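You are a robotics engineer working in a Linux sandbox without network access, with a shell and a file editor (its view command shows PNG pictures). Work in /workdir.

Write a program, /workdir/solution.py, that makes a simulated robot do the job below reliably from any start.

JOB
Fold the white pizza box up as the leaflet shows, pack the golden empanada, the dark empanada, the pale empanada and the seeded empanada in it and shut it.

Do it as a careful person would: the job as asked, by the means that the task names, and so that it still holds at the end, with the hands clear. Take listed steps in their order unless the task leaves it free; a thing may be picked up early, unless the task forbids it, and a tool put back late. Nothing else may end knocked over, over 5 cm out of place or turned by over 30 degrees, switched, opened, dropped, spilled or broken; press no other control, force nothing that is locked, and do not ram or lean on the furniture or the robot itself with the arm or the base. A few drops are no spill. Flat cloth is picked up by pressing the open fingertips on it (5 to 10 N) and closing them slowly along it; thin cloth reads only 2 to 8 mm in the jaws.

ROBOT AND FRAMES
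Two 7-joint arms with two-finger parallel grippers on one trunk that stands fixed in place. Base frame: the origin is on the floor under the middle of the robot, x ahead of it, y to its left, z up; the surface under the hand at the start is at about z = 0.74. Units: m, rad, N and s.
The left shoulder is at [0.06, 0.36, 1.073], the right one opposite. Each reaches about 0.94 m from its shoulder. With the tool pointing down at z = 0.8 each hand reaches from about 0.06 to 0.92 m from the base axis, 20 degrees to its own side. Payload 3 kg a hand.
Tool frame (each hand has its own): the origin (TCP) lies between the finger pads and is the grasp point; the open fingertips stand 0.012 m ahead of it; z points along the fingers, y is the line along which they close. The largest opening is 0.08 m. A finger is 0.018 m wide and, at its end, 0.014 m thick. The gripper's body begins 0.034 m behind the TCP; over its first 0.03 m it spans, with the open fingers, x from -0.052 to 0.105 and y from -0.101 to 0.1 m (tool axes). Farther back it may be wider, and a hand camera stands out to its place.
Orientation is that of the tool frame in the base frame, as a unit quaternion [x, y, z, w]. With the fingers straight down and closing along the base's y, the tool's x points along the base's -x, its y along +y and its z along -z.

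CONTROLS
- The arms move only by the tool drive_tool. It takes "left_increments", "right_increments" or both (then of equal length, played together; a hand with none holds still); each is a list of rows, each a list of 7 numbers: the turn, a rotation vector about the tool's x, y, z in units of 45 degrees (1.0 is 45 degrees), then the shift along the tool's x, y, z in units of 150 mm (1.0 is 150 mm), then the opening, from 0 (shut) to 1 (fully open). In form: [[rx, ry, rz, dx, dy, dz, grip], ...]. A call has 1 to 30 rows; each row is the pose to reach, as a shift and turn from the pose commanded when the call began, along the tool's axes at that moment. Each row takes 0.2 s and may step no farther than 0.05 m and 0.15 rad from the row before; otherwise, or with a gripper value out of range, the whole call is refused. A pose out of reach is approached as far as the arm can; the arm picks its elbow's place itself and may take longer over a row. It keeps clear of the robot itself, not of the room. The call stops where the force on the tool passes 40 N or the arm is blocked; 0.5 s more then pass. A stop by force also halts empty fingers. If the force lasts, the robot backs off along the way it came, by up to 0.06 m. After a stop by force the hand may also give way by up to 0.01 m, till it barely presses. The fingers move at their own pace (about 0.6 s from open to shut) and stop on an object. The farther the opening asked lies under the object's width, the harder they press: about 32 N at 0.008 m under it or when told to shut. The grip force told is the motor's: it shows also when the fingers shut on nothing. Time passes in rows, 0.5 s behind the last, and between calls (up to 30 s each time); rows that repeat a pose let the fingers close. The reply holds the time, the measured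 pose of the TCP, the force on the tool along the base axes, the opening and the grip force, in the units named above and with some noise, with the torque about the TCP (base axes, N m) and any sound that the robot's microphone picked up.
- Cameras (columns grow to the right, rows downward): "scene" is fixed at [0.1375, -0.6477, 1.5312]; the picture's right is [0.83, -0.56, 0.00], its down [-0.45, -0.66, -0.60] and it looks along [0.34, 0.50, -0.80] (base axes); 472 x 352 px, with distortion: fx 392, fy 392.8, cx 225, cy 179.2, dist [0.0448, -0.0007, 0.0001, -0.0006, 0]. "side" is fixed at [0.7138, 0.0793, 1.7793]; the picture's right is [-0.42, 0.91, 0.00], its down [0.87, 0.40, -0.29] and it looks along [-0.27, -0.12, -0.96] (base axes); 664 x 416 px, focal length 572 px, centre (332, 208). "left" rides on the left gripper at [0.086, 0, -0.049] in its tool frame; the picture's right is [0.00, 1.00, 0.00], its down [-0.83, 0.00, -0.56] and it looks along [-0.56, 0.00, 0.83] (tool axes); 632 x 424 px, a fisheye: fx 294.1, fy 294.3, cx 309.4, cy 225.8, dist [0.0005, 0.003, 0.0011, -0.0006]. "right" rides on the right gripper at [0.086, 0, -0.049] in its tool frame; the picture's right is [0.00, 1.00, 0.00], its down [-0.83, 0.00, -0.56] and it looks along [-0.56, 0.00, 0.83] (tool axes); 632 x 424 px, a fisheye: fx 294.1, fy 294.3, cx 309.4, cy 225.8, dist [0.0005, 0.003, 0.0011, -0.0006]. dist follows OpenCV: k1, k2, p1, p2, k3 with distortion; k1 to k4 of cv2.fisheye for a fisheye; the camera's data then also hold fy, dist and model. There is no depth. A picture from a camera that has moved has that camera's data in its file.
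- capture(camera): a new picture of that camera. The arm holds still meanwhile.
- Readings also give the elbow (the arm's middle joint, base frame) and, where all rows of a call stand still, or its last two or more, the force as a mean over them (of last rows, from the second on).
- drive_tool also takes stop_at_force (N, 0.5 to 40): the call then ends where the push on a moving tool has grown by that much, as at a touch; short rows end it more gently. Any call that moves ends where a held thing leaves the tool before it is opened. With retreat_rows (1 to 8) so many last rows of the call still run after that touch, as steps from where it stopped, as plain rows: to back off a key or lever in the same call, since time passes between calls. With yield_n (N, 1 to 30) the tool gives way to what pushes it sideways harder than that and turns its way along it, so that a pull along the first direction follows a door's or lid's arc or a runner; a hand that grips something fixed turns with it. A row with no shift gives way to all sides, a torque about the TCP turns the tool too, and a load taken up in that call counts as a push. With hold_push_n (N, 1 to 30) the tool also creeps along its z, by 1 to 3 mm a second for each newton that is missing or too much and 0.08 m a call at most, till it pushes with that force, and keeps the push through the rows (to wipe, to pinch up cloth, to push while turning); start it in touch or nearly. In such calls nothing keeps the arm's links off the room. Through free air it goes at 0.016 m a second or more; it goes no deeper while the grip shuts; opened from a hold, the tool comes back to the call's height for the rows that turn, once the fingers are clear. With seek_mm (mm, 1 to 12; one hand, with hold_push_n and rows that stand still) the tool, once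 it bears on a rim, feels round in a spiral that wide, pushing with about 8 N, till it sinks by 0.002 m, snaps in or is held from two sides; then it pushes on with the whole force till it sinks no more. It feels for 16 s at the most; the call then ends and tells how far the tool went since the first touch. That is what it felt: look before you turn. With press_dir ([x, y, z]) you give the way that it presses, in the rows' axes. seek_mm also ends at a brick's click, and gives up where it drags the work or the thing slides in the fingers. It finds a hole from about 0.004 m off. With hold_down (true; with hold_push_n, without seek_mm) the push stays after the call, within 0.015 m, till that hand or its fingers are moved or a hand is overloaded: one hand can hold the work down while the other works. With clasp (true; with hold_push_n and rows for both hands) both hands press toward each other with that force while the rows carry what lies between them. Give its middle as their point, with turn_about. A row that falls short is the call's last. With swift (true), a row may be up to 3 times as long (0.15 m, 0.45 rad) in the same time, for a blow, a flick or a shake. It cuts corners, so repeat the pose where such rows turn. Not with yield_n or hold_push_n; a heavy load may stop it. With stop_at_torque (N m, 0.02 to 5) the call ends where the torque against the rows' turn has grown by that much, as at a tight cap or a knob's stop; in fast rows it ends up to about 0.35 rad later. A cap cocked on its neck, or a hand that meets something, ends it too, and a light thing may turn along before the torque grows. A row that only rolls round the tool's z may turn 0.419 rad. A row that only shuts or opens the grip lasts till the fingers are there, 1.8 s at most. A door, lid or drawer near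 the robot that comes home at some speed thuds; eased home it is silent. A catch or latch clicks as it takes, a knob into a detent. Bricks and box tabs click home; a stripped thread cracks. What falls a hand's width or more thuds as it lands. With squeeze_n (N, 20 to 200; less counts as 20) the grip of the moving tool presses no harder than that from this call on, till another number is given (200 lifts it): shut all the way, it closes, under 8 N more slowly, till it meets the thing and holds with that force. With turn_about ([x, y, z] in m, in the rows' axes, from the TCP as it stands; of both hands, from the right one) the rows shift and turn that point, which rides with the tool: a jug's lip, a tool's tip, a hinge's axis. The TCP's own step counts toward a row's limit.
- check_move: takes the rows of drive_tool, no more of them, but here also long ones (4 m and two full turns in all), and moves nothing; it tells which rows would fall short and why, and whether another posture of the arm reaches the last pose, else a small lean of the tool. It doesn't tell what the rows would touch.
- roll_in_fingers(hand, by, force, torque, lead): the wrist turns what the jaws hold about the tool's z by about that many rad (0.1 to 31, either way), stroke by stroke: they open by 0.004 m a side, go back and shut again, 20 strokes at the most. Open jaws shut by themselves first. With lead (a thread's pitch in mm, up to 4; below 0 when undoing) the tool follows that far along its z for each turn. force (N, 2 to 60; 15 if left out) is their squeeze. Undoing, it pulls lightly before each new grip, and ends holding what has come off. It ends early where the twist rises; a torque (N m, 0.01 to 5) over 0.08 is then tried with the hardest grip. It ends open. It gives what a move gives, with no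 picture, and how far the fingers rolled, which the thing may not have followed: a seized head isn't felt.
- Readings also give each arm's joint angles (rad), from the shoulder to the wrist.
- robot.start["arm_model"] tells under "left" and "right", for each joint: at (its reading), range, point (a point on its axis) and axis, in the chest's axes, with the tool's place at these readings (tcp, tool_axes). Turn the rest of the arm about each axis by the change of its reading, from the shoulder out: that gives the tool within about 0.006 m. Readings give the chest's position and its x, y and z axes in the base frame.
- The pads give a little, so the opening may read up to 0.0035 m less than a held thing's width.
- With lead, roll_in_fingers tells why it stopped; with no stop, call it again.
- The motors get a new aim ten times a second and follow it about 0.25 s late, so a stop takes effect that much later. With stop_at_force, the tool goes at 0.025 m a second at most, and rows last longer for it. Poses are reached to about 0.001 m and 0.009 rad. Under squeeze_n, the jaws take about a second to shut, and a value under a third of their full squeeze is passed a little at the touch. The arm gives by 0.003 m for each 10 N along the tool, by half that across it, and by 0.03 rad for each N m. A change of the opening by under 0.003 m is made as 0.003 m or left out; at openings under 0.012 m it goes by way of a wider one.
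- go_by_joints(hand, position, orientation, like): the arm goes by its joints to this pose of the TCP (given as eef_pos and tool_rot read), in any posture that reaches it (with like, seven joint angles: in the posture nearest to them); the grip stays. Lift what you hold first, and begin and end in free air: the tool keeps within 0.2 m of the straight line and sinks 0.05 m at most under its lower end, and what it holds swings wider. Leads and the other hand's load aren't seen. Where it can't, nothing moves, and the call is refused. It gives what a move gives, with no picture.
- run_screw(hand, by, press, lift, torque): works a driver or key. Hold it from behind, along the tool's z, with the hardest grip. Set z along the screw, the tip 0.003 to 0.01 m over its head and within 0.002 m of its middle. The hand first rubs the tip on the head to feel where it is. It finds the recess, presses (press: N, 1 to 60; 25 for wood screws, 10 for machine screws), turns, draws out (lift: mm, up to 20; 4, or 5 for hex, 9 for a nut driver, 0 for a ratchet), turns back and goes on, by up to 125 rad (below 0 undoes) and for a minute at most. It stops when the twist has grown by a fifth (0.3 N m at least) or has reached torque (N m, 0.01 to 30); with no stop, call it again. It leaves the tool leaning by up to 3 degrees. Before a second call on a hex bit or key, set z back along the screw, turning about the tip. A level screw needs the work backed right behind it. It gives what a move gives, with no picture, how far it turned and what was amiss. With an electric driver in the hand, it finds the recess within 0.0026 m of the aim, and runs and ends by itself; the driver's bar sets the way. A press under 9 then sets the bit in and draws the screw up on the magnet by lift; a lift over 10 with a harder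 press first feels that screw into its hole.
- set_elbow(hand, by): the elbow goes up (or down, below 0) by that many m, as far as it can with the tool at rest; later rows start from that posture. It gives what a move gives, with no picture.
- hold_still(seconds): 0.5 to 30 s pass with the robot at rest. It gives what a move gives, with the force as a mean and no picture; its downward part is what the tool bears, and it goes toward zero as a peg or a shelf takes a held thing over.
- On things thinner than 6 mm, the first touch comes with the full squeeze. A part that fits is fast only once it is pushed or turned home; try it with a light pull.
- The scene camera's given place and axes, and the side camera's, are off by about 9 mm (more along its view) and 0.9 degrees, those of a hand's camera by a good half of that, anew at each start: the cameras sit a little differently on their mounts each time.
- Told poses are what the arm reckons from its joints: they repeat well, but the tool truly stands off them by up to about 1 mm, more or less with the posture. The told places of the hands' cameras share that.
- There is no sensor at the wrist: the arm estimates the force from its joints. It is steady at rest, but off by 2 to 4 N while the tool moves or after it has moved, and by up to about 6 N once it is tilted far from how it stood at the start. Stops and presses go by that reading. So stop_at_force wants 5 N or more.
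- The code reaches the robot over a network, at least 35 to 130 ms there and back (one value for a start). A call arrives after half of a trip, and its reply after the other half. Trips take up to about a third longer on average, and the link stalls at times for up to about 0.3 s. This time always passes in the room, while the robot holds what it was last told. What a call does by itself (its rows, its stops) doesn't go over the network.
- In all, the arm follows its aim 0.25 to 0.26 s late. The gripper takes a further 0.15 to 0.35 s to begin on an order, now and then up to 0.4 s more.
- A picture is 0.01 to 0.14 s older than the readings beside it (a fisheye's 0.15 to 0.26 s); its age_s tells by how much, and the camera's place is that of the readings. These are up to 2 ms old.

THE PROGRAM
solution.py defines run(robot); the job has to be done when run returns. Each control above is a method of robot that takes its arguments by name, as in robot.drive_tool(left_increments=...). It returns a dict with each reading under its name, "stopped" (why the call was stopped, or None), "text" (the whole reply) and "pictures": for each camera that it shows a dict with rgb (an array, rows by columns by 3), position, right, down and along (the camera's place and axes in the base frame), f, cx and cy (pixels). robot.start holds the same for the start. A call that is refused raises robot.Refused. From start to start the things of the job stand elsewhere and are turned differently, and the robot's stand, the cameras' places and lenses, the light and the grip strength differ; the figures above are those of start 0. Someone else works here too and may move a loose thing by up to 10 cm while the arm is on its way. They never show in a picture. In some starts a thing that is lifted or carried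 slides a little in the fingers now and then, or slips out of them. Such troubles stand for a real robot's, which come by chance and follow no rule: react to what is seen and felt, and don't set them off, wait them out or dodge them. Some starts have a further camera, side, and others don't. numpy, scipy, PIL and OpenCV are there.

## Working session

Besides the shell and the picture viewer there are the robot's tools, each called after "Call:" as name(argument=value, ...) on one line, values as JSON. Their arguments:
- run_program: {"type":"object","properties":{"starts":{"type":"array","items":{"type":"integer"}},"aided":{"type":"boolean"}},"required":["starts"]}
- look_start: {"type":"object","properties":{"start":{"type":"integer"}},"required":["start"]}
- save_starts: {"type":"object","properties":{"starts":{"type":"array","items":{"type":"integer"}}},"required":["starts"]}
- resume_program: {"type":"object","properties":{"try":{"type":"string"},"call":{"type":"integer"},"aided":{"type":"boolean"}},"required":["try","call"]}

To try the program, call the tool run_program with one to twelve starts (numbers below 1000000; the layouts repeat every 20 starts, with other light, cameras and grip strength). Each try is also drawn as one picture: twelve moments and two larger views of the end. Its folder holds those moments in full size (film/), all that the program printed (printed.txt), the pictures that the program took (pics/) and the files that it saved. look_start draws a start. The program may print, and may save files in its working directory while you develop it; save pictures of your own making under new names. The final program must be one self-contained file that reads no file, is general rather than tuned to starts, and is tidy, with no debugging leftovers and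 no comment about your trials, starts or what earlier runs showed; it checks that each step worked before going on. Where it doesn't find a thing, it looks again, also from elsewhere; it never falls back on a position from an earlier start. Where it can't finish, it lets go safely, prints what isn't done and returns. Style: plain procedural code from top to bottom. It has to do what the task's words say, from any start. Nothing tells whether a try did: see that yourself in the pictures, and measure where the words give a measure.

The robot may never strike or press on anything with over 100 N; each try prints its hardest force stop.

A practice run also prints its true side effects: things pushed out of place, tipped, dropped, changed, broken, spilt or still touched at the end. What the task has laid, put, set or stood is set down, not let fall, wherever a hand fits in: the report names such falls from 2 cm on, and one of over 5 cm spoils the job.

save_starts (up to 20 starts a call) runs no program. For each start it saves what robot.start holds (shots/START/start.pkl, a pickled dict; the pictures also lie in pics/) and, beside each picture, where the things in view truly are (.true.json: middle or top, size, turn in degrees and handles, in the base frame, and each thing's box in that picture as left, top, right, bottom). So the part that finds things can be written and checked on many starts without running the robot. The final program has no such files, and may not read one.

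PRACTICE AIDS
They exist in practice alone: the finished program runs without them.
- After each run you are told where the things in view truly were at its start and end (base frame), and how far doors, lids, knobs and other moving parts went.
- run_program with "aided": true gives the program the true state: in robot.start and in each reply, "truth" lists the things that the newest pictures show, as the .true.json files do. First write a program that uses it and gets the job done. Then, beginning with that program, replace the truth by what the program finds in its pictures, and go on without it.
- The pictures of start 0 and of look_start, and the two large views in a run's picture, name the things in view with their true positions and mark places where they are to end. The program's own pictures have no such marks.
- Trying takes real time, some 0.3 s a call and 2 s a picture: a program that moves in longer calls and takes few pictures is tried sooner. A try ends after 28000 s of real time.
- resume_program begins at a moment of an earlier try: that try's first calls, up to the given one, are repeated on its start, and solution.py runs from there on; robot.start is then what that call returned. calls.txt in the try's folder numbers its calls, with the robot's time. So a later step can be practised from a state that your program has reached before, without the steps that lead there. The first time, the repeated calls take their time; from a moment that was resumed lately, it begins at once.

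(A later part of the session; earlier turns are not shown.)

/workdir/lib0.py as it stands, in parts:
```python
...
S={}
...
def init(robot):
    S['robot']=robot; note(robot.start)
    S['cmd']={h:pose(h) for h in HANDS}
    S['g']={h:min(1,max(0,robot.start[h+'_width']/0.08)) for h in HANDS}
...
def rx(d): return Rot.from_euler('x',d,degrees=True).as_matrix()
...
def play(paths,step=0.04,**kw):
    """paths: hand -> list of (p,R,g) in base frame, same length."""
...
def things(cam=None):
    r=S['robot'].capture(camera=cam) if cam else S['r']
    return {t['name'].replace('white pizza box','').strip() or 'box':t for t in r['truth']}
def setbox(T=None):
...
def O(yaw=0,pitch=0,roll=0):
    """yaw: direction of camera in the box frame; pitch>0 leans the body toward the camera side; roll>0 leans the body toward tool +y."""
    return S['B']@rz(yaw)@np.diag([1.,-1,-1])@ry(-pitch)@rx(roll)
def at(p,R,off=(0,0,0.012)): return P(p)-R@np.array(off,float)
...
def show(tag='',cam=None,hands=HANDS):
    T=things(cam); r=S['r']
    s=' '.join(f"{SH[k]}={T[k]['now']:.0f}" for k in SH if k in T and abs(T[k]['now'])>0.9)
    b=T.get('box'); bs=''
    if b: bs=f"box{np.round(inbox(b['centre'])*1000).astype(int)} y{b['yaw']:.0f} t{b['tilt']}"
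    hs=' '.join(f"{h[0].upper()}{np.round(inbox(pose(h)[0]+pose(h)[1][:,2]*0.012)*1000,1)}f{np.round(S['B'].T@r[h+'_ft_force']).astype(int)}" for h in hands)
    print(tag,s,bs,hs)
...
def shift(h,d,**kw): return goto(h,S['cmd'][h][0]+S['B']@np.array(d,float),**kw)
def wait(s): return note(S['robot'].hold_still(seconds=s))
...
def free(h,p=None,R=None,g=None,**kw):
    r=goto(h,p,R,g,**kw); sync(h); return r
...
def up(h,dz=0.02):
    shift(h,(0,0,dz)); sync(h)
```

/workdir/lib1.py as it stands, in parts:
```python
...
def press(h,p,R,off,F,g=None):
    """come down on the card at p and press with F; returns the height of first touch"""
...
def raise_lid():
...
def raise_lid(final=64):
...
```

```bash
cd /workdir; echo ------; cat lib0.py
```

```text
------
import numpy as np, cv2, pickle
from scipy.spatial.transform import Rotation as Rot
np.set_printoptions(precision=4,suppress=True,linewidth=200)
S={}
HANDS=('left','right')
def note(r):
    S['r']=r
    return r
def pose(h):
    r=S['r']; return np.array(r[h+'_eef_pos']),Rot.from_quat(r[h+'_tool_rot']).as_matrix()
def init(robot):
    S['robot']=robot; note(robot.start)
    S['cmd']={h:pose(h) for h in HANDS}
    S['g']={h:min(1,max(0,robot.start[h+'_width']/0.08)) for h in HANDS}
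def frame(z,x):
    z=np.array(z,float); z/=np.linalg.norm(z); x=np.array(x,float); x-=z*(x@z); x/=np.linalg.norm(x)
    return np.c_[x,np.cross(z,x),z]
def rz(d): return Rot.from_euler('z',d,degrees=True).as_matrix()
def rx(d): return Rot.from_euler('x',d,degrees=True).as_matrix()
def ry(d): return Rot.from_euler('y',d,degrees=True).as_matrix()
def play(paths,step=0.04,**kw):
    """paths: hand -> list of (p,R,g) in base frame, same length."""
    dense={h:[] for h in paths}
    cur={h:S['cmd'][h]+(S['g'][h],) for h in paths}
    for i in range(len(next(iter(paths.values())))):
        n=1; tg={}
        for h in paths:
            p,R,g=paths[h][i]; p0,R0,g0=cur[h]
            p=p0 if p is None else np.array(p,float); R=R0 if R is None else R; g=g0 if g is None else g
            tg[h]=(p,R,g)
            n=max(n,np.ceil(np.linalg.norm(p-p0)/step-1e-6),np.ceil(Rot.from_matrix(R0.T@R).magnitude()/0.14))
        for h in paths:
            p,R,g=tg[h]; p0,R0,g0=cur[h]; rv=Rot.from_matrix(R0.T@R).as_rotvec()
            for k in range(1,int(n)+1):
                dense[h].append((p0+(p-p0)*k/n,R0@Rot.from_rotvec(rv*k/n).as_matrix(),g))
            cur[h]=tg[h]
    N=len(next(iter(dense.values())))
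    for a in range(0,N,30):
        args={}
        for h in paths:
            p0,R0=S['cmd'][h]
            args[h+'_increments']=[[float(v) for v in list(Rot.from_matrix(R0.T@R).as_rotvec()/(np.pi/4))+list(R0.T@(p-p0)/0.15)+[g]] for p,R,g in dense[h][a:a+30]]
        r=note(S['robot'].drive_tool(**args,**kw))
        for h in paths:
            p,R,g=dense[h][a:a+30][-1]
            S['g'][h]=g
            S['cmd'][h]=(p,R) if not (r['stopped'] or 'out of reach' in r['text'] or 'hold_push_n' in kw or 'yield_n' in kw) else pose(h)
        extra=[l for l in r['text'].split('\n') if not l.startswith(('time','left_','right_','chest','left joints','right joints','stops so far'))]
        if extra: print('   !',' '.join(extra).replace('out of reach, approached as far as the arm can','OOR')[:170])
        if r['stopped']: break
    return r
def goto(h,p=None,R=None,g=None,**kw): return play({h:[(p,R,g)]},**kw)
def things(cam=None):
    r=S['robot'].capture(camera=cam) if cam else S['r']
    return {t['name'].replace('white pizza box','').strip() or 'box':t for t in r['truth']}
def setbox(T=None):
    T=T or things()
    b=T['box']; a=np.radians(b['yaw']); c=np.array(b['centre'][:2])
    M={'front wall':(0,-.0916),'right side':(.1015,0),'left side':(-.1015,0),'back wall':(0,.0916)}
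    A=[(0,0)]+[M[k] for k in M if k in T]; Q=[c]+[T[k]['pivot'][:2] for k in M if k in T]
    A=np.array(A,float);Q=np.array(Q); A0=A-A.mean(0);Q0=Q-Q.mean(0)
    if len(A)>=4: a=np.arctan2((A0[:,0]*Q0[:,1]-A0[:,1]*Q0[:,0]).sum(),(A0*Q0).sum())
    B=rz(np.degrees(a)); c=Q.mean(0)-B[:2,:2]@A.mean(0)
    S['B']=B; S['c']=np.r_[c,0.74]
def P(x,y=None,z=None):
    return S['c']+S['B']@np.array(x if y is None else [x,y,z],float)
def inbox(p): return S['B'].T@(np.array(p)-S['c'])
def O(yaw=0,pitch=0,roll=0):
    """yaw: direction of camera in the box frame; pitch>0 leans the body toward the camera side; roll>0 leans the body toward tool +y."""
    return S['B']@rz(yaw)@np.diag([1.,-1,-1])@ry(-pitch)@rx(roll)
def at(p,R,off=(0,0,0.012)): return P(p)-R@np.array(off,float)
SH={'left side':'LS','right side':'RS','left front ear':'LF','right front ear':'RF','left back ear':'LB','right back ear':'RB','front wall':'F','wall top':'T','inner wall':'I','back wall':'Bk','lid':'Lid','left lid wing':'LW','right lid wing':'RW','lid flap':'Fl'}
def show(tag='',cam=None,hands=HANDS):
    T=things(cam); r=S['r']
    s=' '.join(f"{SH[k]}={T[k]['now']:.0f}" for k in SH if k in T and abs(T[k]['now'])>0.9)
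    b=T.get('box'); bs=''
    if b: bs=f"box{np.round(inbox(b['centre'])*1000).astype(int)} y{b['yaw']:.0f} t{b['tilt']}"
    hs=' '.join(f"{h[0].upper()}{np.round(inbox(pose(h)[0]+pose(h)[1][:,2]*0.012)*1000,1)}f{np.round(S['B'].T@r[h+'_ft_force']).astype(int)}" for h in hands)
    print(tag,s,bs,hs)
def settle(h,p,R,off,tol=0.0002):
    goto(h,at(p,R,off),R,step=0.004)
    for k in range(3):
        e=at(p,R,off)+R@np.array(off)-(pose(h)[0]+pose(h)[1]@np.array(off))
        if abs(e[2])<tol: break
        goto(h,S['cmd'][h][0]+[0,0,e[2]])
def tip(h,off): return np.round(inbox(pose(h)[0]+pose(h)[1]@np.array(off))*1000,1)
def shift(h,d,**kw): return goto(h,S['cmd'][h][0]+S['B']@np.array(d,float),**kw)
def wait(s): return note(S['robot'].hold_still(seconds=s))
def sync(h):
    p,R=pose(h)
    if np.linalg.norm(p-S['cmd'][h][0])>0.0016 or Rot.from_matrix(R.T@S['cmd'][h][1]).magnitude()>0.015: S['cmd'][h]=(p,R)
def free(h,p=None,R=None,g=None,**kw):
    r=goto(h,p,R,g,**kw); sync(h); return r
def hold(h,p,R,off,F=18,g=None,z=0.003):
    free(h,at((p[0],p[1],z+0.004),R,off),R,g)
    f0=S['r'][h+'_ft_force'][2]
    goto(h,at((p[0],p[1],z-0.8*F/2800),R,off),step=0.003)
    for k in range(3):
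        e=F-(S['r'][h+'_ft_force'][2]-f0)
        if abs(e)<3: break
        shift(h,(0,0,-e/3500))
def up(h,dz=0.02):
    shift(h,(0,0,dz)); sync(h)
```

```bash
cd /workdir; cat lib1.py; echo -----; cat exp.py; echo ----; head -60 runs/041_start18/printed.txt
```

```text
Z=np.array([0,0,1.])
def force(h): return S['B'].T@np.array(S['r'][h+'_ft_force'])
def point(h,off): return inbox(pose(h)[0]+pose(h)[1]@np.array(off))
def press(h,p,R,off,F,g=None):
    """come down on the card at p and press with F; returns the height of first touch"""
    free(h,at(np.array(p)+Z*0.03,R,off),R,g)
    free(h,at(np.array(p)+Z*0.005,R,off),R)
    f0=force(h)[2]; shift(h,(0,0,-0.005-0.7*F/2700),step=0.003)
    for k in range(4):
        e=F-(force(h)[2]-f0)
        if e<0.15*F: break
        shift(h,(0,0,-min(e/2700,0.004)))
    return point(h,off)[2]
def level(h,p,R,off):
    goto(h,at(p,R,off),R,step=0.004)
    for k in range(3):
        e=p[2]-point(h,off)[2]
        if abs(e)<0.00025: break
        shift(h,(0,0,e))
def lift(hw,hh,piv,out,L,R,final=70,g=1,N=12,rel=True):
    out=np.array(out+(0,),float); piv=np.array(piv+(0,),float)
    e=np.sign(-(S['B']@out)@R[:,1]); R=R@rx((2 if g else 0)*e); off=(0,e*(0.014+0.04*g),0.012)
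    top=press(hw,piv+out*(L-0.012)+Z*0.003,R,off,8,g)
    free(hw,at(piv+out*(L-0.012)+Z*(top+0.004),R,off)); free(hw,at(piv+out*(L+0.005)+Z*(top+0.004),R,off))
    level(hw,piv+out*(L+0.005)+Z*(top-0.0016),R,off)
    f0=force(hw)@out
    play({hw:[(S['cmd'][hw][0]-S['B']@out*0.011,None,None)],hh:[(S['cmd'][hh][0]+S['B']@out*0.003,None,None)]},step=0.004)
    for k in range(4):
        f=force(hw)@out-f0
        if f>N-1.5: break
        shift(hw,-out*min(0.004,(N-f)/1200))
    c=point(hw,off); cmd=S['cmd'][hw][0]; d=(inbox(pose(hw)[0])-inbox(cmd))@out
    print('top',round(top*1000,1),'tip',tip(hw,off),'d',round(d*1000,1),'k',k,end=' '); show('pre')
    for a,b in ((0,30),(30,final)):
        play({hw:[(cmd+S['B']@((L-d)*(out*(np.cos(t)-1)+Z*np.sin(t))),None,None) for t in np.radians(np.arange(a+5,b+1,5))]}); show(str(b))
    if not rel: return
    wait(3)
    play({hw:[(cmd+S['B']@(out*((L+0.004)*np.cos(t)-L+d)+Z*(L+0.004)*np.sin(t)),None,None) for t in np.radians([final-10,final-20])]})
    up(hw,0.05); show('rel',hands=())
def push(hw,piv,out,L,R,rest,final,g=1,pad=True):
    out=np.array(out+(0,),float); piv=np.array(piv+(0.0015,),float)
    e=np.sign(-(S['B']@out)@R[:,1]); off=(0,-e*0.04*g if pad else e*(0.014+0.04*g),0.012)
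    def pt(t):
        a=np.radians(t); h=0.012*np.clip((100-t)/40,0,1); r=L-0.012+h
        return piv+out*(r*np.cos(a)+0.0015*np.sin(a))+Z*(r*np.sin(a)-0.0015*np.cos(a)-h)
    free(hw,at(pt(rest)+out*0.012+Z*0.06,R,off),R,g); free(hw,at(pt(rest)+out*0.012,R,off))
    for a,b in ((rest-10,70),(70,100),(100,final)):
        play({hw:[(at(pt(t),R,off),None,None) for t in np.linspace(a,b,5)[1:]]}); show(str(b))
    wait(8); show('held')
    play({hw:[(at(pt(t),R,off),None,None) for t in np.arange(final-10,0.6*final-20,-10)]})
    up(hw,0.06); show('rel',hands=())
def park(h):
    up(h,0.1); s=1 if h=='left' else -1
    R=rz(180)@np.diag([1.,-1,-1]); free(h,[0.45,0.3*s-0.05,0.98],R)
def ear(hw,s,t,flip,final,r=0.04,wall=84):
    a=np.array([s*np.cos(np.radians(wall)),0,np.sin(np.radians(wall))]); hinge=np.array([s*0.1015,t*0.088,0.0015])+a*0.027; d=np.array([0,t,0.])
    def ps(x,dz=0):
        Q=Rot.from_rotvec(a*s*t*np.radians(x)).as_matrix(); R=S['B']@Q@frame(-a,d*flip)
        return at(hinge+Q@d*r+Z*dz,R),R,None
    free(hw,*ps(0,0.05)[:2],0.5); free(hw,*ps(0)[:2]); goto(hw,g=0.005/0.08); show('grip',hands=(hw,)); print(S['r'][hw+'_width'])
    for a0,b in ((0,90),(90,final)):
        play({hw:[ps(x) for x in np.linspace(a0,b,13)[1:]]}); show(str(b),hands=(hw,))
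    wait(8)
    play({hw:[ps(x) for x in np.linspace(final,0.6*final-5,8)[1:]]}); goto(hw,g=0.25)
    up(hw,0.06); show('rel',hands=())
def two(h,y,z,ro,w,which='B',pr=True):
    R=O(0,0,ro); off={'B':(0,w/2,0.012),'A':(0,-w/2-0.014,0.012),'P':(0,-w/2,0.012)}[which]
    r=goto(h,at((0,y,z),R,off),R,w/0.08,step=0.008)
    if pr: print((round(y*1000),round(z*1000),ro,w),round(r[h+'_width']*1000,1),end=' '); show(hands=(h,))
    if r['stopped']: raise SystemExit
def fold(hw,hh,piv,out,L,R,final,N=12):
    out=np.array(out+(0,),float); piv=np.array(piv+(0,),float)
    e=np.sign(-(S['B']@out)@R[:,1]); R=R@rx(2*e); off=(0,e*0.054,0.012)
    top=press(hw,piv+out*(L-0.012)+Z*0.003,R,off,8,1)
    free(hw,at(piv+out*(L-0.012)+Z*(top+0.004),R,off)); free(hw,at(piv+out*(L+0.005)+Z*(top+0.004),R,off))
    level(hw,piv+out*(L+0.005)+Z*(top-0.0016),R,off)
    f0=force(hw)@out
    play({hw:[(S['cmd'][hw][0]-S['B']@out*0.011,None,None)],hh:[(S['cmd'][hh][0]+S['B']@out*0.003,None,None)]},step=0.004)
    for k in range(4):
        f=force(hw)@out-f0
        if f>N-1.5: break
        shift(hw,-out*min(0.004,(N-f)/1200))
    cmd=S['cmd'][hw][0]; d=(inbox(pose(hw)[0])-inbox(cmd))@out; piv=point(hw,off)-out*L; piv[2]=0.0015
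    print('top',round(top*1000,1),'tip',tip(hw,off),'d',round(d*1000,1),'k',k,end=' '); show('pre')
    play({hw:[(cmd+S['B']@((L-d)*(out*(np.cos(t)-1)+Z*np.sin(t))),None,None) for t in np.radians(np.arange(5,66,5))]}); show('65')
    def pt(t):
        a=np.radians(t); r=L-0.011
        return at(piv+out*(r*np.cos(a)+0.0015*np.sin(a))+Z*(r*np.sin(a)-0.0015*np.cos(a)),R,off),None,None
    play({hw:[pt(t) for t in (85,92,100,110,120)]},step=0.006); show('120')
    play({hw:[pt(t) for t in np.linspace(120,final,6)[1:]]}); show(str(final))
    wait(8); show('held')
    play({hw:[pt(t) for t in np.arange(final-10,0.6*final-20,-10)]})
    up(hw,0.08); show('rel',hands=())
def drag(x,y,yaw):
    off=(0,0,0.012); pts={'left':(0,-0.088,0.055),'right':(0,0.2,0.003)}; R=O(0)
    for h in pts: free(h,at(np.array(pts[h])*[1,1,0]+Z*0.12,R,off),R,0)
    for h in pts: press(h,pts[h],R,off,6)
    c0=S['c']; y0=np.degrees(np.arctan2(S['B'][1,0],S['B'][0,0])); dy=(yaw-y0+180)%360-180; c1=np.array([x,y,0.74])
    play({h:[(c0+(c1-c0)*s+rz(dy*s)@(S['cmd'][h][0]-c0),rz(dy*s)@S['cmd'][h][1],None) for s in np.linspace(0,1,9)[1:]] for h in pts},step=0.015)
    S['c']=c1; S['B']=rz(yaw); show('dragged')
    for h in pts: up(h,0.1)
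def raise_lid():
    R=O(0); off=(0,0,0.012)
    press('left',(0,-0.088,0.055),R,off,22,0)
    out=np.array([0,1,0.]); piv=np.array([0,0.0916,0]); L=0.2255; e=1; R=R@rx(2); off=(0,0.014,0.012)
    free('right',at((0,0.335,0.08),R,off),R,0); free('right',at((0,0.325,0.02),R,off))
    level('right',np.array([0,0.323,0.0012]),R,off)
    f0=force('right')@out; shift('right',-out*0.01,step=0.004)
    for k in range(4):
        f=force('right')@out-f0
        if f>6.5: break
        shift('right',-out*min(0.004,(8-f)/1200))
    cmd=S['cmd']['right'][0]; d=(inbox(pose('right')[0])-inbox(cmd))@out; print(tip('right',off),d,end=' '); show('pre')
    for a,b in ((0,20),(20,45),(45,70),(70,85)):
        play({'right':[(cmd+S['B']@((L-d*0.6)*(out*(np.cos(t)-1)+Z*np.sin(t))+out*d*0.4*np.sin(t)),None,None) for t in np.radians(np.arange(a+2.5,b+1,2.5))]}); show(str(b))
    wait(6)
    play({'right':[(cmd+S['B']@(out*((L+0.004)*np.cos(t)-L+d)+Z*(L+0.004)*np.sin(t)),None,None) for t in np.radians(np.arange(80,34,-5))]})
    shift('right',(0,0.04,0.04)); up('left',0.1); show('rel')
def pack(name,X,Y,flip):
    e=things('side').get(name) or things('scene')[name]; c=np.array(e['centre']); R=rz(e['yaw'])@np.diag([1.,-1,-1])
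    free('left',c+[0,0,0.12],R,0.066/0.08); free('left',np.r_[c[:2],0.754+0.012+0.005],R)
    goto('left',g=0.0455/0.08); r=wait(0.6); print(name,r['left_width'],r['left_grasp_force'],end=' ')
    up('left',0.1); off=(0,0,0.012)
    free('left',at((X,Y-0.1,0.13),O(0),off),O(0))
    if flip: free('left',at((X,Y-0.05,0.13),O(-90),off),O(-90))
    R=O(180*flip); free('left',at((X,Y,0.1),R,off),R); free('left',at((X,Y,0.03),R,off)); free('left',at((X,Y,0.0095),R,off),step=0.005)
    print(force('left').round(1),end=' '); goto('left',g=0.056/0.08); up('left',0.11)
    e=things('left').get(name); print(e and (inbox(e['centre']).round(3),e['yaw'],e['tilt'])); show(hands=())
    if flip: free('left',at((X,Y-0.05,0.13),O(-90),off),O(-90))
    free('left',at((X,-0.15,0.13),O(0),off),O(0))
def raise_lid(final=64):
    RH=O(-90,20); oh=(0.009,0,0.012)
    free('left',at((0,-0.088,0.15),RH,oh),RH,0); press('left',(0,-0.09,0.055),RH,oh,18,0)
    piv=np.array([-0.097,0.0916,0.0015]); v=np.array([0,0.26-0.0916,0.034])
    def ps(t,dz=0): R=O(90,-0.45*t); return at(piv+rx(t)@v+Z*dz,R,(0,0,0)),R,None
    free('right',*ps(0,0.08)[:2],0.4); free('right',*ps(0)[:2]); r=goto('right',g=0); print(r['right_width'],r['right_grasp_force'])
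    for a,b in ((0,24),(24,44),(44,final)):
        play({'right':[ps(t) for t in np.linspace(a,b,6)[1:]]}); show(str(b))
    wait(6); play({'right':[ps(t) for t in np.linspace(final,0.6*final,6)[1:]]}); show('back')
    goto('right',g=0.4); shift('right',(0,-0.03,0.05)); up('right',0.05); up('left',0.1); show('rel')
def shut(rest):
    RH=O(-90,28); oh=(-0.009,0,0.012)
    free('left',at((0,-0.11,0.1),RH,oh),RH,0); free('left',at((0,-0.1,0.02),RH,oh)); free('left',at((0,-0.094,0.02),RH,oh))
    R=O(0); off=(0,0.014,0.012); L=0.225
    def p1(t,dy=0,dz=0): a=np.radians(t); return at((0,0.0916+L*np.cos(a)+dy,0.0015+L*np.sin(a)-0.018+dz),R,off),R,None
    def p2(t): a=np.radians(t); return at((0,0.0916-0.156*np.cos(a)+0.0015*np.sin(a),0.0525+0.156*np.sin(a)+0.0015*np.cos(a)),R,off),R,None
    free('right',*p1(rest,0.03,0.1)[:2],0); free('right',*p1(rest,0.03)[:2])
    for a,b in ((rest-3,60),(60,75),(75,88)): play({'right':[p1(t) for t in np.linspace(a,b,6)[1:]]}); show(str(b))
    for a,b in ((90,75),(75,60),(60,50)): play({'right':[p2(t) for t in np.linspace(a,b,5)[1:]]}); show('a'+str(b))
    shift('left',(0,-0.08,0.02)); shift('left',(0,-0.05,0.1))
    for a,b in ((50,40),(40,30),(30,20),(20,14),(14,8),(8,3),(3,0),(0,-1.5)):
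        r=play({'right':[p2(t) for t in np.linspace(a,b,4)[1:]]}); show('a'+str(b),cam='right' if b==30 else None,hands=('right',))
        if r['stopped']: break
    wait(8); show('held',hands=('right',)); up('right',0.1); wait(3); show('rel',cam='side')
-----
def run(robot):
  try:
    init(robot)
    setbox(things('side'))
    raise_lid(); T=things('side'); setbox(T)
    pack('pale empanada',-0.042,0.042,0); pack('golden empanada',0.042,0.042,1); pack('seeded empanada',-0.042,-0.029,0); pack('dark empanada',0.042,-0.029,1)
    T=things('side'); setbox(T); show()
    p=inbox(T['lid flap']['pivot']); rest=np.degrees(np.arctan2(p[2],p[1]-0.0916)); print(rest)
    shut(rest)
  except SystemExit: pass
----
0.0029 20.1
24 LS=89 RS=89 LB=87 F=90 T=82 I=97 Bk=14 Lid=9 LW=90 Fl=103 box[0 0 4] y167 t2 L[ -2.4 -83.   57.3]f[ 2 -3 16] R[-96.1 235.3  89.4]f[-3  4 -1]
44 LS=89 RS=89 LB=87 F=90 T=82 I=97 Bk=34 Lid=10 LW=90 Fl=103 box[ 0 -1  4] y166 t1 L[ -2.4 -82.7  57.3]f[ 3 -3 17] R[-96.1 194.7 132.3]f[-3  5 -2]
64 LS=89 RS=89 LB=87 F=90 T=82 I=97 Bk=58 Lid=6 LW=91 Fl=103 box[ 0 -1  3] y166 t1 L[ -2.6 -82.4  57.3]f[ 3 -2 17] R[-96.1 141.7 157.7]f[-5  3  0]
back LS=89 RS=89 LB=87 F=90 T=82 I=97 Bk=34 Lid=6 LW=90 Fl=103 box[0 0 2] y166 t0 L[ -2.9 -82.2  57.3]f[ 3 -2 16] R[-95.8 204.8 122. ]f[ 0 -3  0]
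rel LS=89 RS=89 LB=87 RB=87 F=90 T=82 I=97 Lid=-2 LW=88 Fl=103 box[0 0 1] y166 t0 L[ -1.7 -82.4 150.2]f[ 1 -2  0] R[-95.8 175.1 221.5]f[-2  1 -2]
pale empanada 0.0473 3.7 [ 0.4 -0.   0. ] (array([-0.041,  0.042,  0.016]), 167.0, 0)
 LS=89 RS=89 LB=80 RB=87 T=82 Bk=19 Lid=-2 LW=88 RW=88 Fl=103 box[0 0 1] y166 t0 
golden empanada 0.0473 3.4    ! left hand OOR: row 10 (row 10: the arm would meet the other arm; short by 0.005 m and 0.122 rad)
[ 0.6 -0.3  0.8]    ! left hand OOR: row 3 (row 3: the arm would meet the other arm; short by 0.021 m and 0.0 rad)
(array([0.043, 0.042, 0.016]), 8.0, 0)
 LS=89 RS=89 RF=90 LB=80 RB=87 F=90 T=82 I=97 Bk=19 LW=88 box[0 0 1] y166 t0 
seeded empanada 0.0473 3.8 [0.1 0.1 0.3] (array([-0.042, -0.029,  0.016]), 166.0, 0)
 LS=89 RS=89 LB=80 RB=87 F=90 T=82 I=97 Bk=19 LW=88 Fl=103 box[0 0 1] y166 t0 
dark empanada 0.0471 4.7 [ 0.6 -1.6  0.3] (array([ 0.039, -0.028,  0.016]), -13.0, 0)
 LS=89 RS=89 RF=90 LB=80 RB=87 F=90 T=82 I=97 Bk=19 LW=88 box[0 0 1] y166 t0 
 LS=89 RS=89 LF=90 LB=80 F=90 T=82 I=97 Lid=-2 LW=88 Fl=103 box[0 0 1] y166 t0 L[  41.  -149.7  130.1]f[0 0 0] R[-96.1 175.6 221.8]f[0 1 0]
18.178605595183026
60 LS=89 RS=89 LF=90 F=90 T=82 I=97 Lid=-2 LW=88 RW=88 Fl=103 box[ 0 -1  1] y166 t0 L[  -0.2 -102.3   16.1]f[ 0 -1  0] R[  0.4 218.3 179.3]f[0 2 1]
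75 LS=89 RS=89 LF=90 F=90 T=82 I=97 Lid=-2 LW=88 RW=88 Fl=103 box[ 0 -1  1] y166 t0 L[  -0.2 -102.4   16. ]f[ 0 -1  0] R[  0.4 163.4 201. ]f[-1  1 -2]
88 LS=89 RS=89 LF=90 LB=80 RB=87 F=90 T=82 I=97 Bk=17 Lid=-2 box[ 0 -1  1] y166 t0 L[  -0.2 -102.3   16.1]f[ 0 -1  0] R[  1.  112.9 207.5]f[-1  1  0]
a75 LS=89 RS=89 LF=90 LB=80 RB=87 F=90 T=82 I=97 Bk=17 Lid=-2 box[ 0 -1  1] y166 t0 L[  -0.2 -102.3   16. ]f[ 0 -1  0] R[  1.   66.2 202.7]f[-2  1 -1]
a60 LS=89 RS=89 LF=90 LB=80 RB=87 F=90 T=82 I=97 Bk=17 Lid=-2 box[ 0 -1  1] y166 t0 L[  -0.1 -102.3   16.2]f[ 0 -1  1] R[  0.7  28.9 187.6]f[1 2 0]
a50 LS=89 RS=89 LF=90 LB=80 RB=87 F=90 T=82 I=97 Bk=17 Lid=-2 box[ 0 -1  1] y166 t0 L[  -0.1 -102.4   16.1]f[ 1 -2  1] R[  0.7   5.9 172.3]f[-1  1  1]
a40 LS=89 RS=89 LF=90 LB=80 RB=87 F=90 T=82 I=97 Bk=17 box[ 0 -1  1] y166 t0 R[  1.8 -13.8 153.3]f[0 1 0]
a30 LS=89 RS=89 LF=90 RF=90 LB=80 RB=87 F=90 T=82 I=97 Bk=17 box[ 0 -1  1] y166 t0 R[  0.7 -29.  131.2]f[ 0  0 -1]
a20 LS=89 RS=89 LF=90 RF=90 LB=80 RB=87 F=90 T=82 I=97 Bk=17 box[ 0 -1  1] y166 t0 R[  0.8 -40.4 106.9]f[2 1 1]
a14 LS=89 RS=89 LF=90 RF=90 LB=80 RB=87 F=90 T=82 I=97 Bk=17 box[ 0 -1  1] y166 t0 R[  1.7 -45.   90.8]f[-1  1  1]
a8 LS=89 RS=89 LF=90 RF=90 LB=80 RB=87 F=90 T=82 I=97 Bk=17 box[ 0 -1  1] y166 t0 R[  0.7 -48.8  75.2]f[0 1 0]
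a3 LS=89 RS=89 LF=90 RF=90 LB=80 RB=87 F=90 T=82 I=97 Bk=17 box[ 0 -1  1] y166 t0 R[  0.7 -50.   61.2]f[-1  0  0]
a0 LS=89 RS=89 LF=90 RF=90 LB=80 RB=87 F=90 T=82 I=97 Bk=17 box[ 0 -1  1] y166 t0 R[  0.6 -49.7  52.9]f[ 1 -1  0]
a-1.5 LS=89 RS=89 LF=90 RF=90 LB=80 RB=87 F=90 T=82 I=97 Bk=17 box[ 0 -1  1] y166 t0 R[  0.6 -49.7  48.8]f[0 0 1]
held LS=89 RS=89 LF=90 RF=90 LB=80 RB=87 F=90 T=82 I=97 Bk=17 box[ 0 -1  1] y166 t0 R[  0.6 -49.7  48.8]f[0 0 0]
rel LS=89 RS=89 LF=90 RF=90 LB=80 RB=87 F=90 T=82 I=97 Bk=17 box[ 0 -1  1] y166 t0 L[   0.5 -232.3  135.8]f[ 0 -1  2] R[  1.  -50.2 148.8]f[-1  0  0]
```

```bash
cd /workdir
cat >> lib1.py <<'E'
def lidpose(t,away=0):
    lean=np.interp(t,[0,90,165],[40,30,0]); R=O(90,lean)
    b,l=min(t,90),max(t-90,0)
    piv=np.array([0,0.0916,0.0015])+rx(b)@np.array([0,0.0509,0])
    if t<90-lean: p=piv+rx(t)@np.array([0,0.1745,-0.0015]); off=(-0.009,0,-0.006)
    else: p=piv+rx(t)@np.array([0,0.1565,-0.0015]); off=(-0.009,0,0.012)
    return at(p,R,off)+S['B']@np.array([0,away,0]),R,None
def sweep_in():
    RH=O(-90,25); oh=(0.009,0,0.012)
    free('left',at((0,-0.088,0.15),RH,oh),RH,0); press('left',(0,-0.09,0.055),RH,oh,12,0)
    p,R,_=lidpose(10,0.02)
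    free('right',p+Z*0.22+S['B']@np.array([0,0.03,0]),R,1); free('right',p+S['B']@np.array([0,0.03,0])); free('right',p)
def sweep(a,b,n=5):
    r=play({'right':[lidpose(t) for t in np.linspace(a,b,n+1)[1:]]}); show('t'+str(b)); return r
E
cat > exp.py <<'E'
def run(robot):
  try:
    init(robot)
    setbox(things('side'))
    raise_lid(); T=things('side'); setbox(T)
    sweep_in()
    for a,b in ((10,30),(30,60),(60,90)): sweep(a,b)
    wait(6); show('held',cam='side'); sweep(90,50); sweep(50,20); wait(2); show('rest')
    for a,b in ((20,60),(60,90),(90,105),(105,120)): sweep(a,b)
    up('left',0.01); shift('left',(0,-0.1,0.03)); show('',cam='side')
    for a,b in ((120,130),(130,140),(140,150),(150,160),(160,166),(166,172),(172,177),(177,180),(180,181.5)):
        r=sweep(a,b,3)
        if r['stopped']: break
    wait(8); show('held',hands=('right',)); up('right',0.1); wait(3); show('rel',cam='side')
  except SystemExit: pass
E
cat lib0.py lib1.py exp.py > solution.py; tail -3 runs/038_start18/calls.txt
```

```text
287 471.3 s drive_tool
288 472.5 s drive_tool
289 472.7 s capture
```

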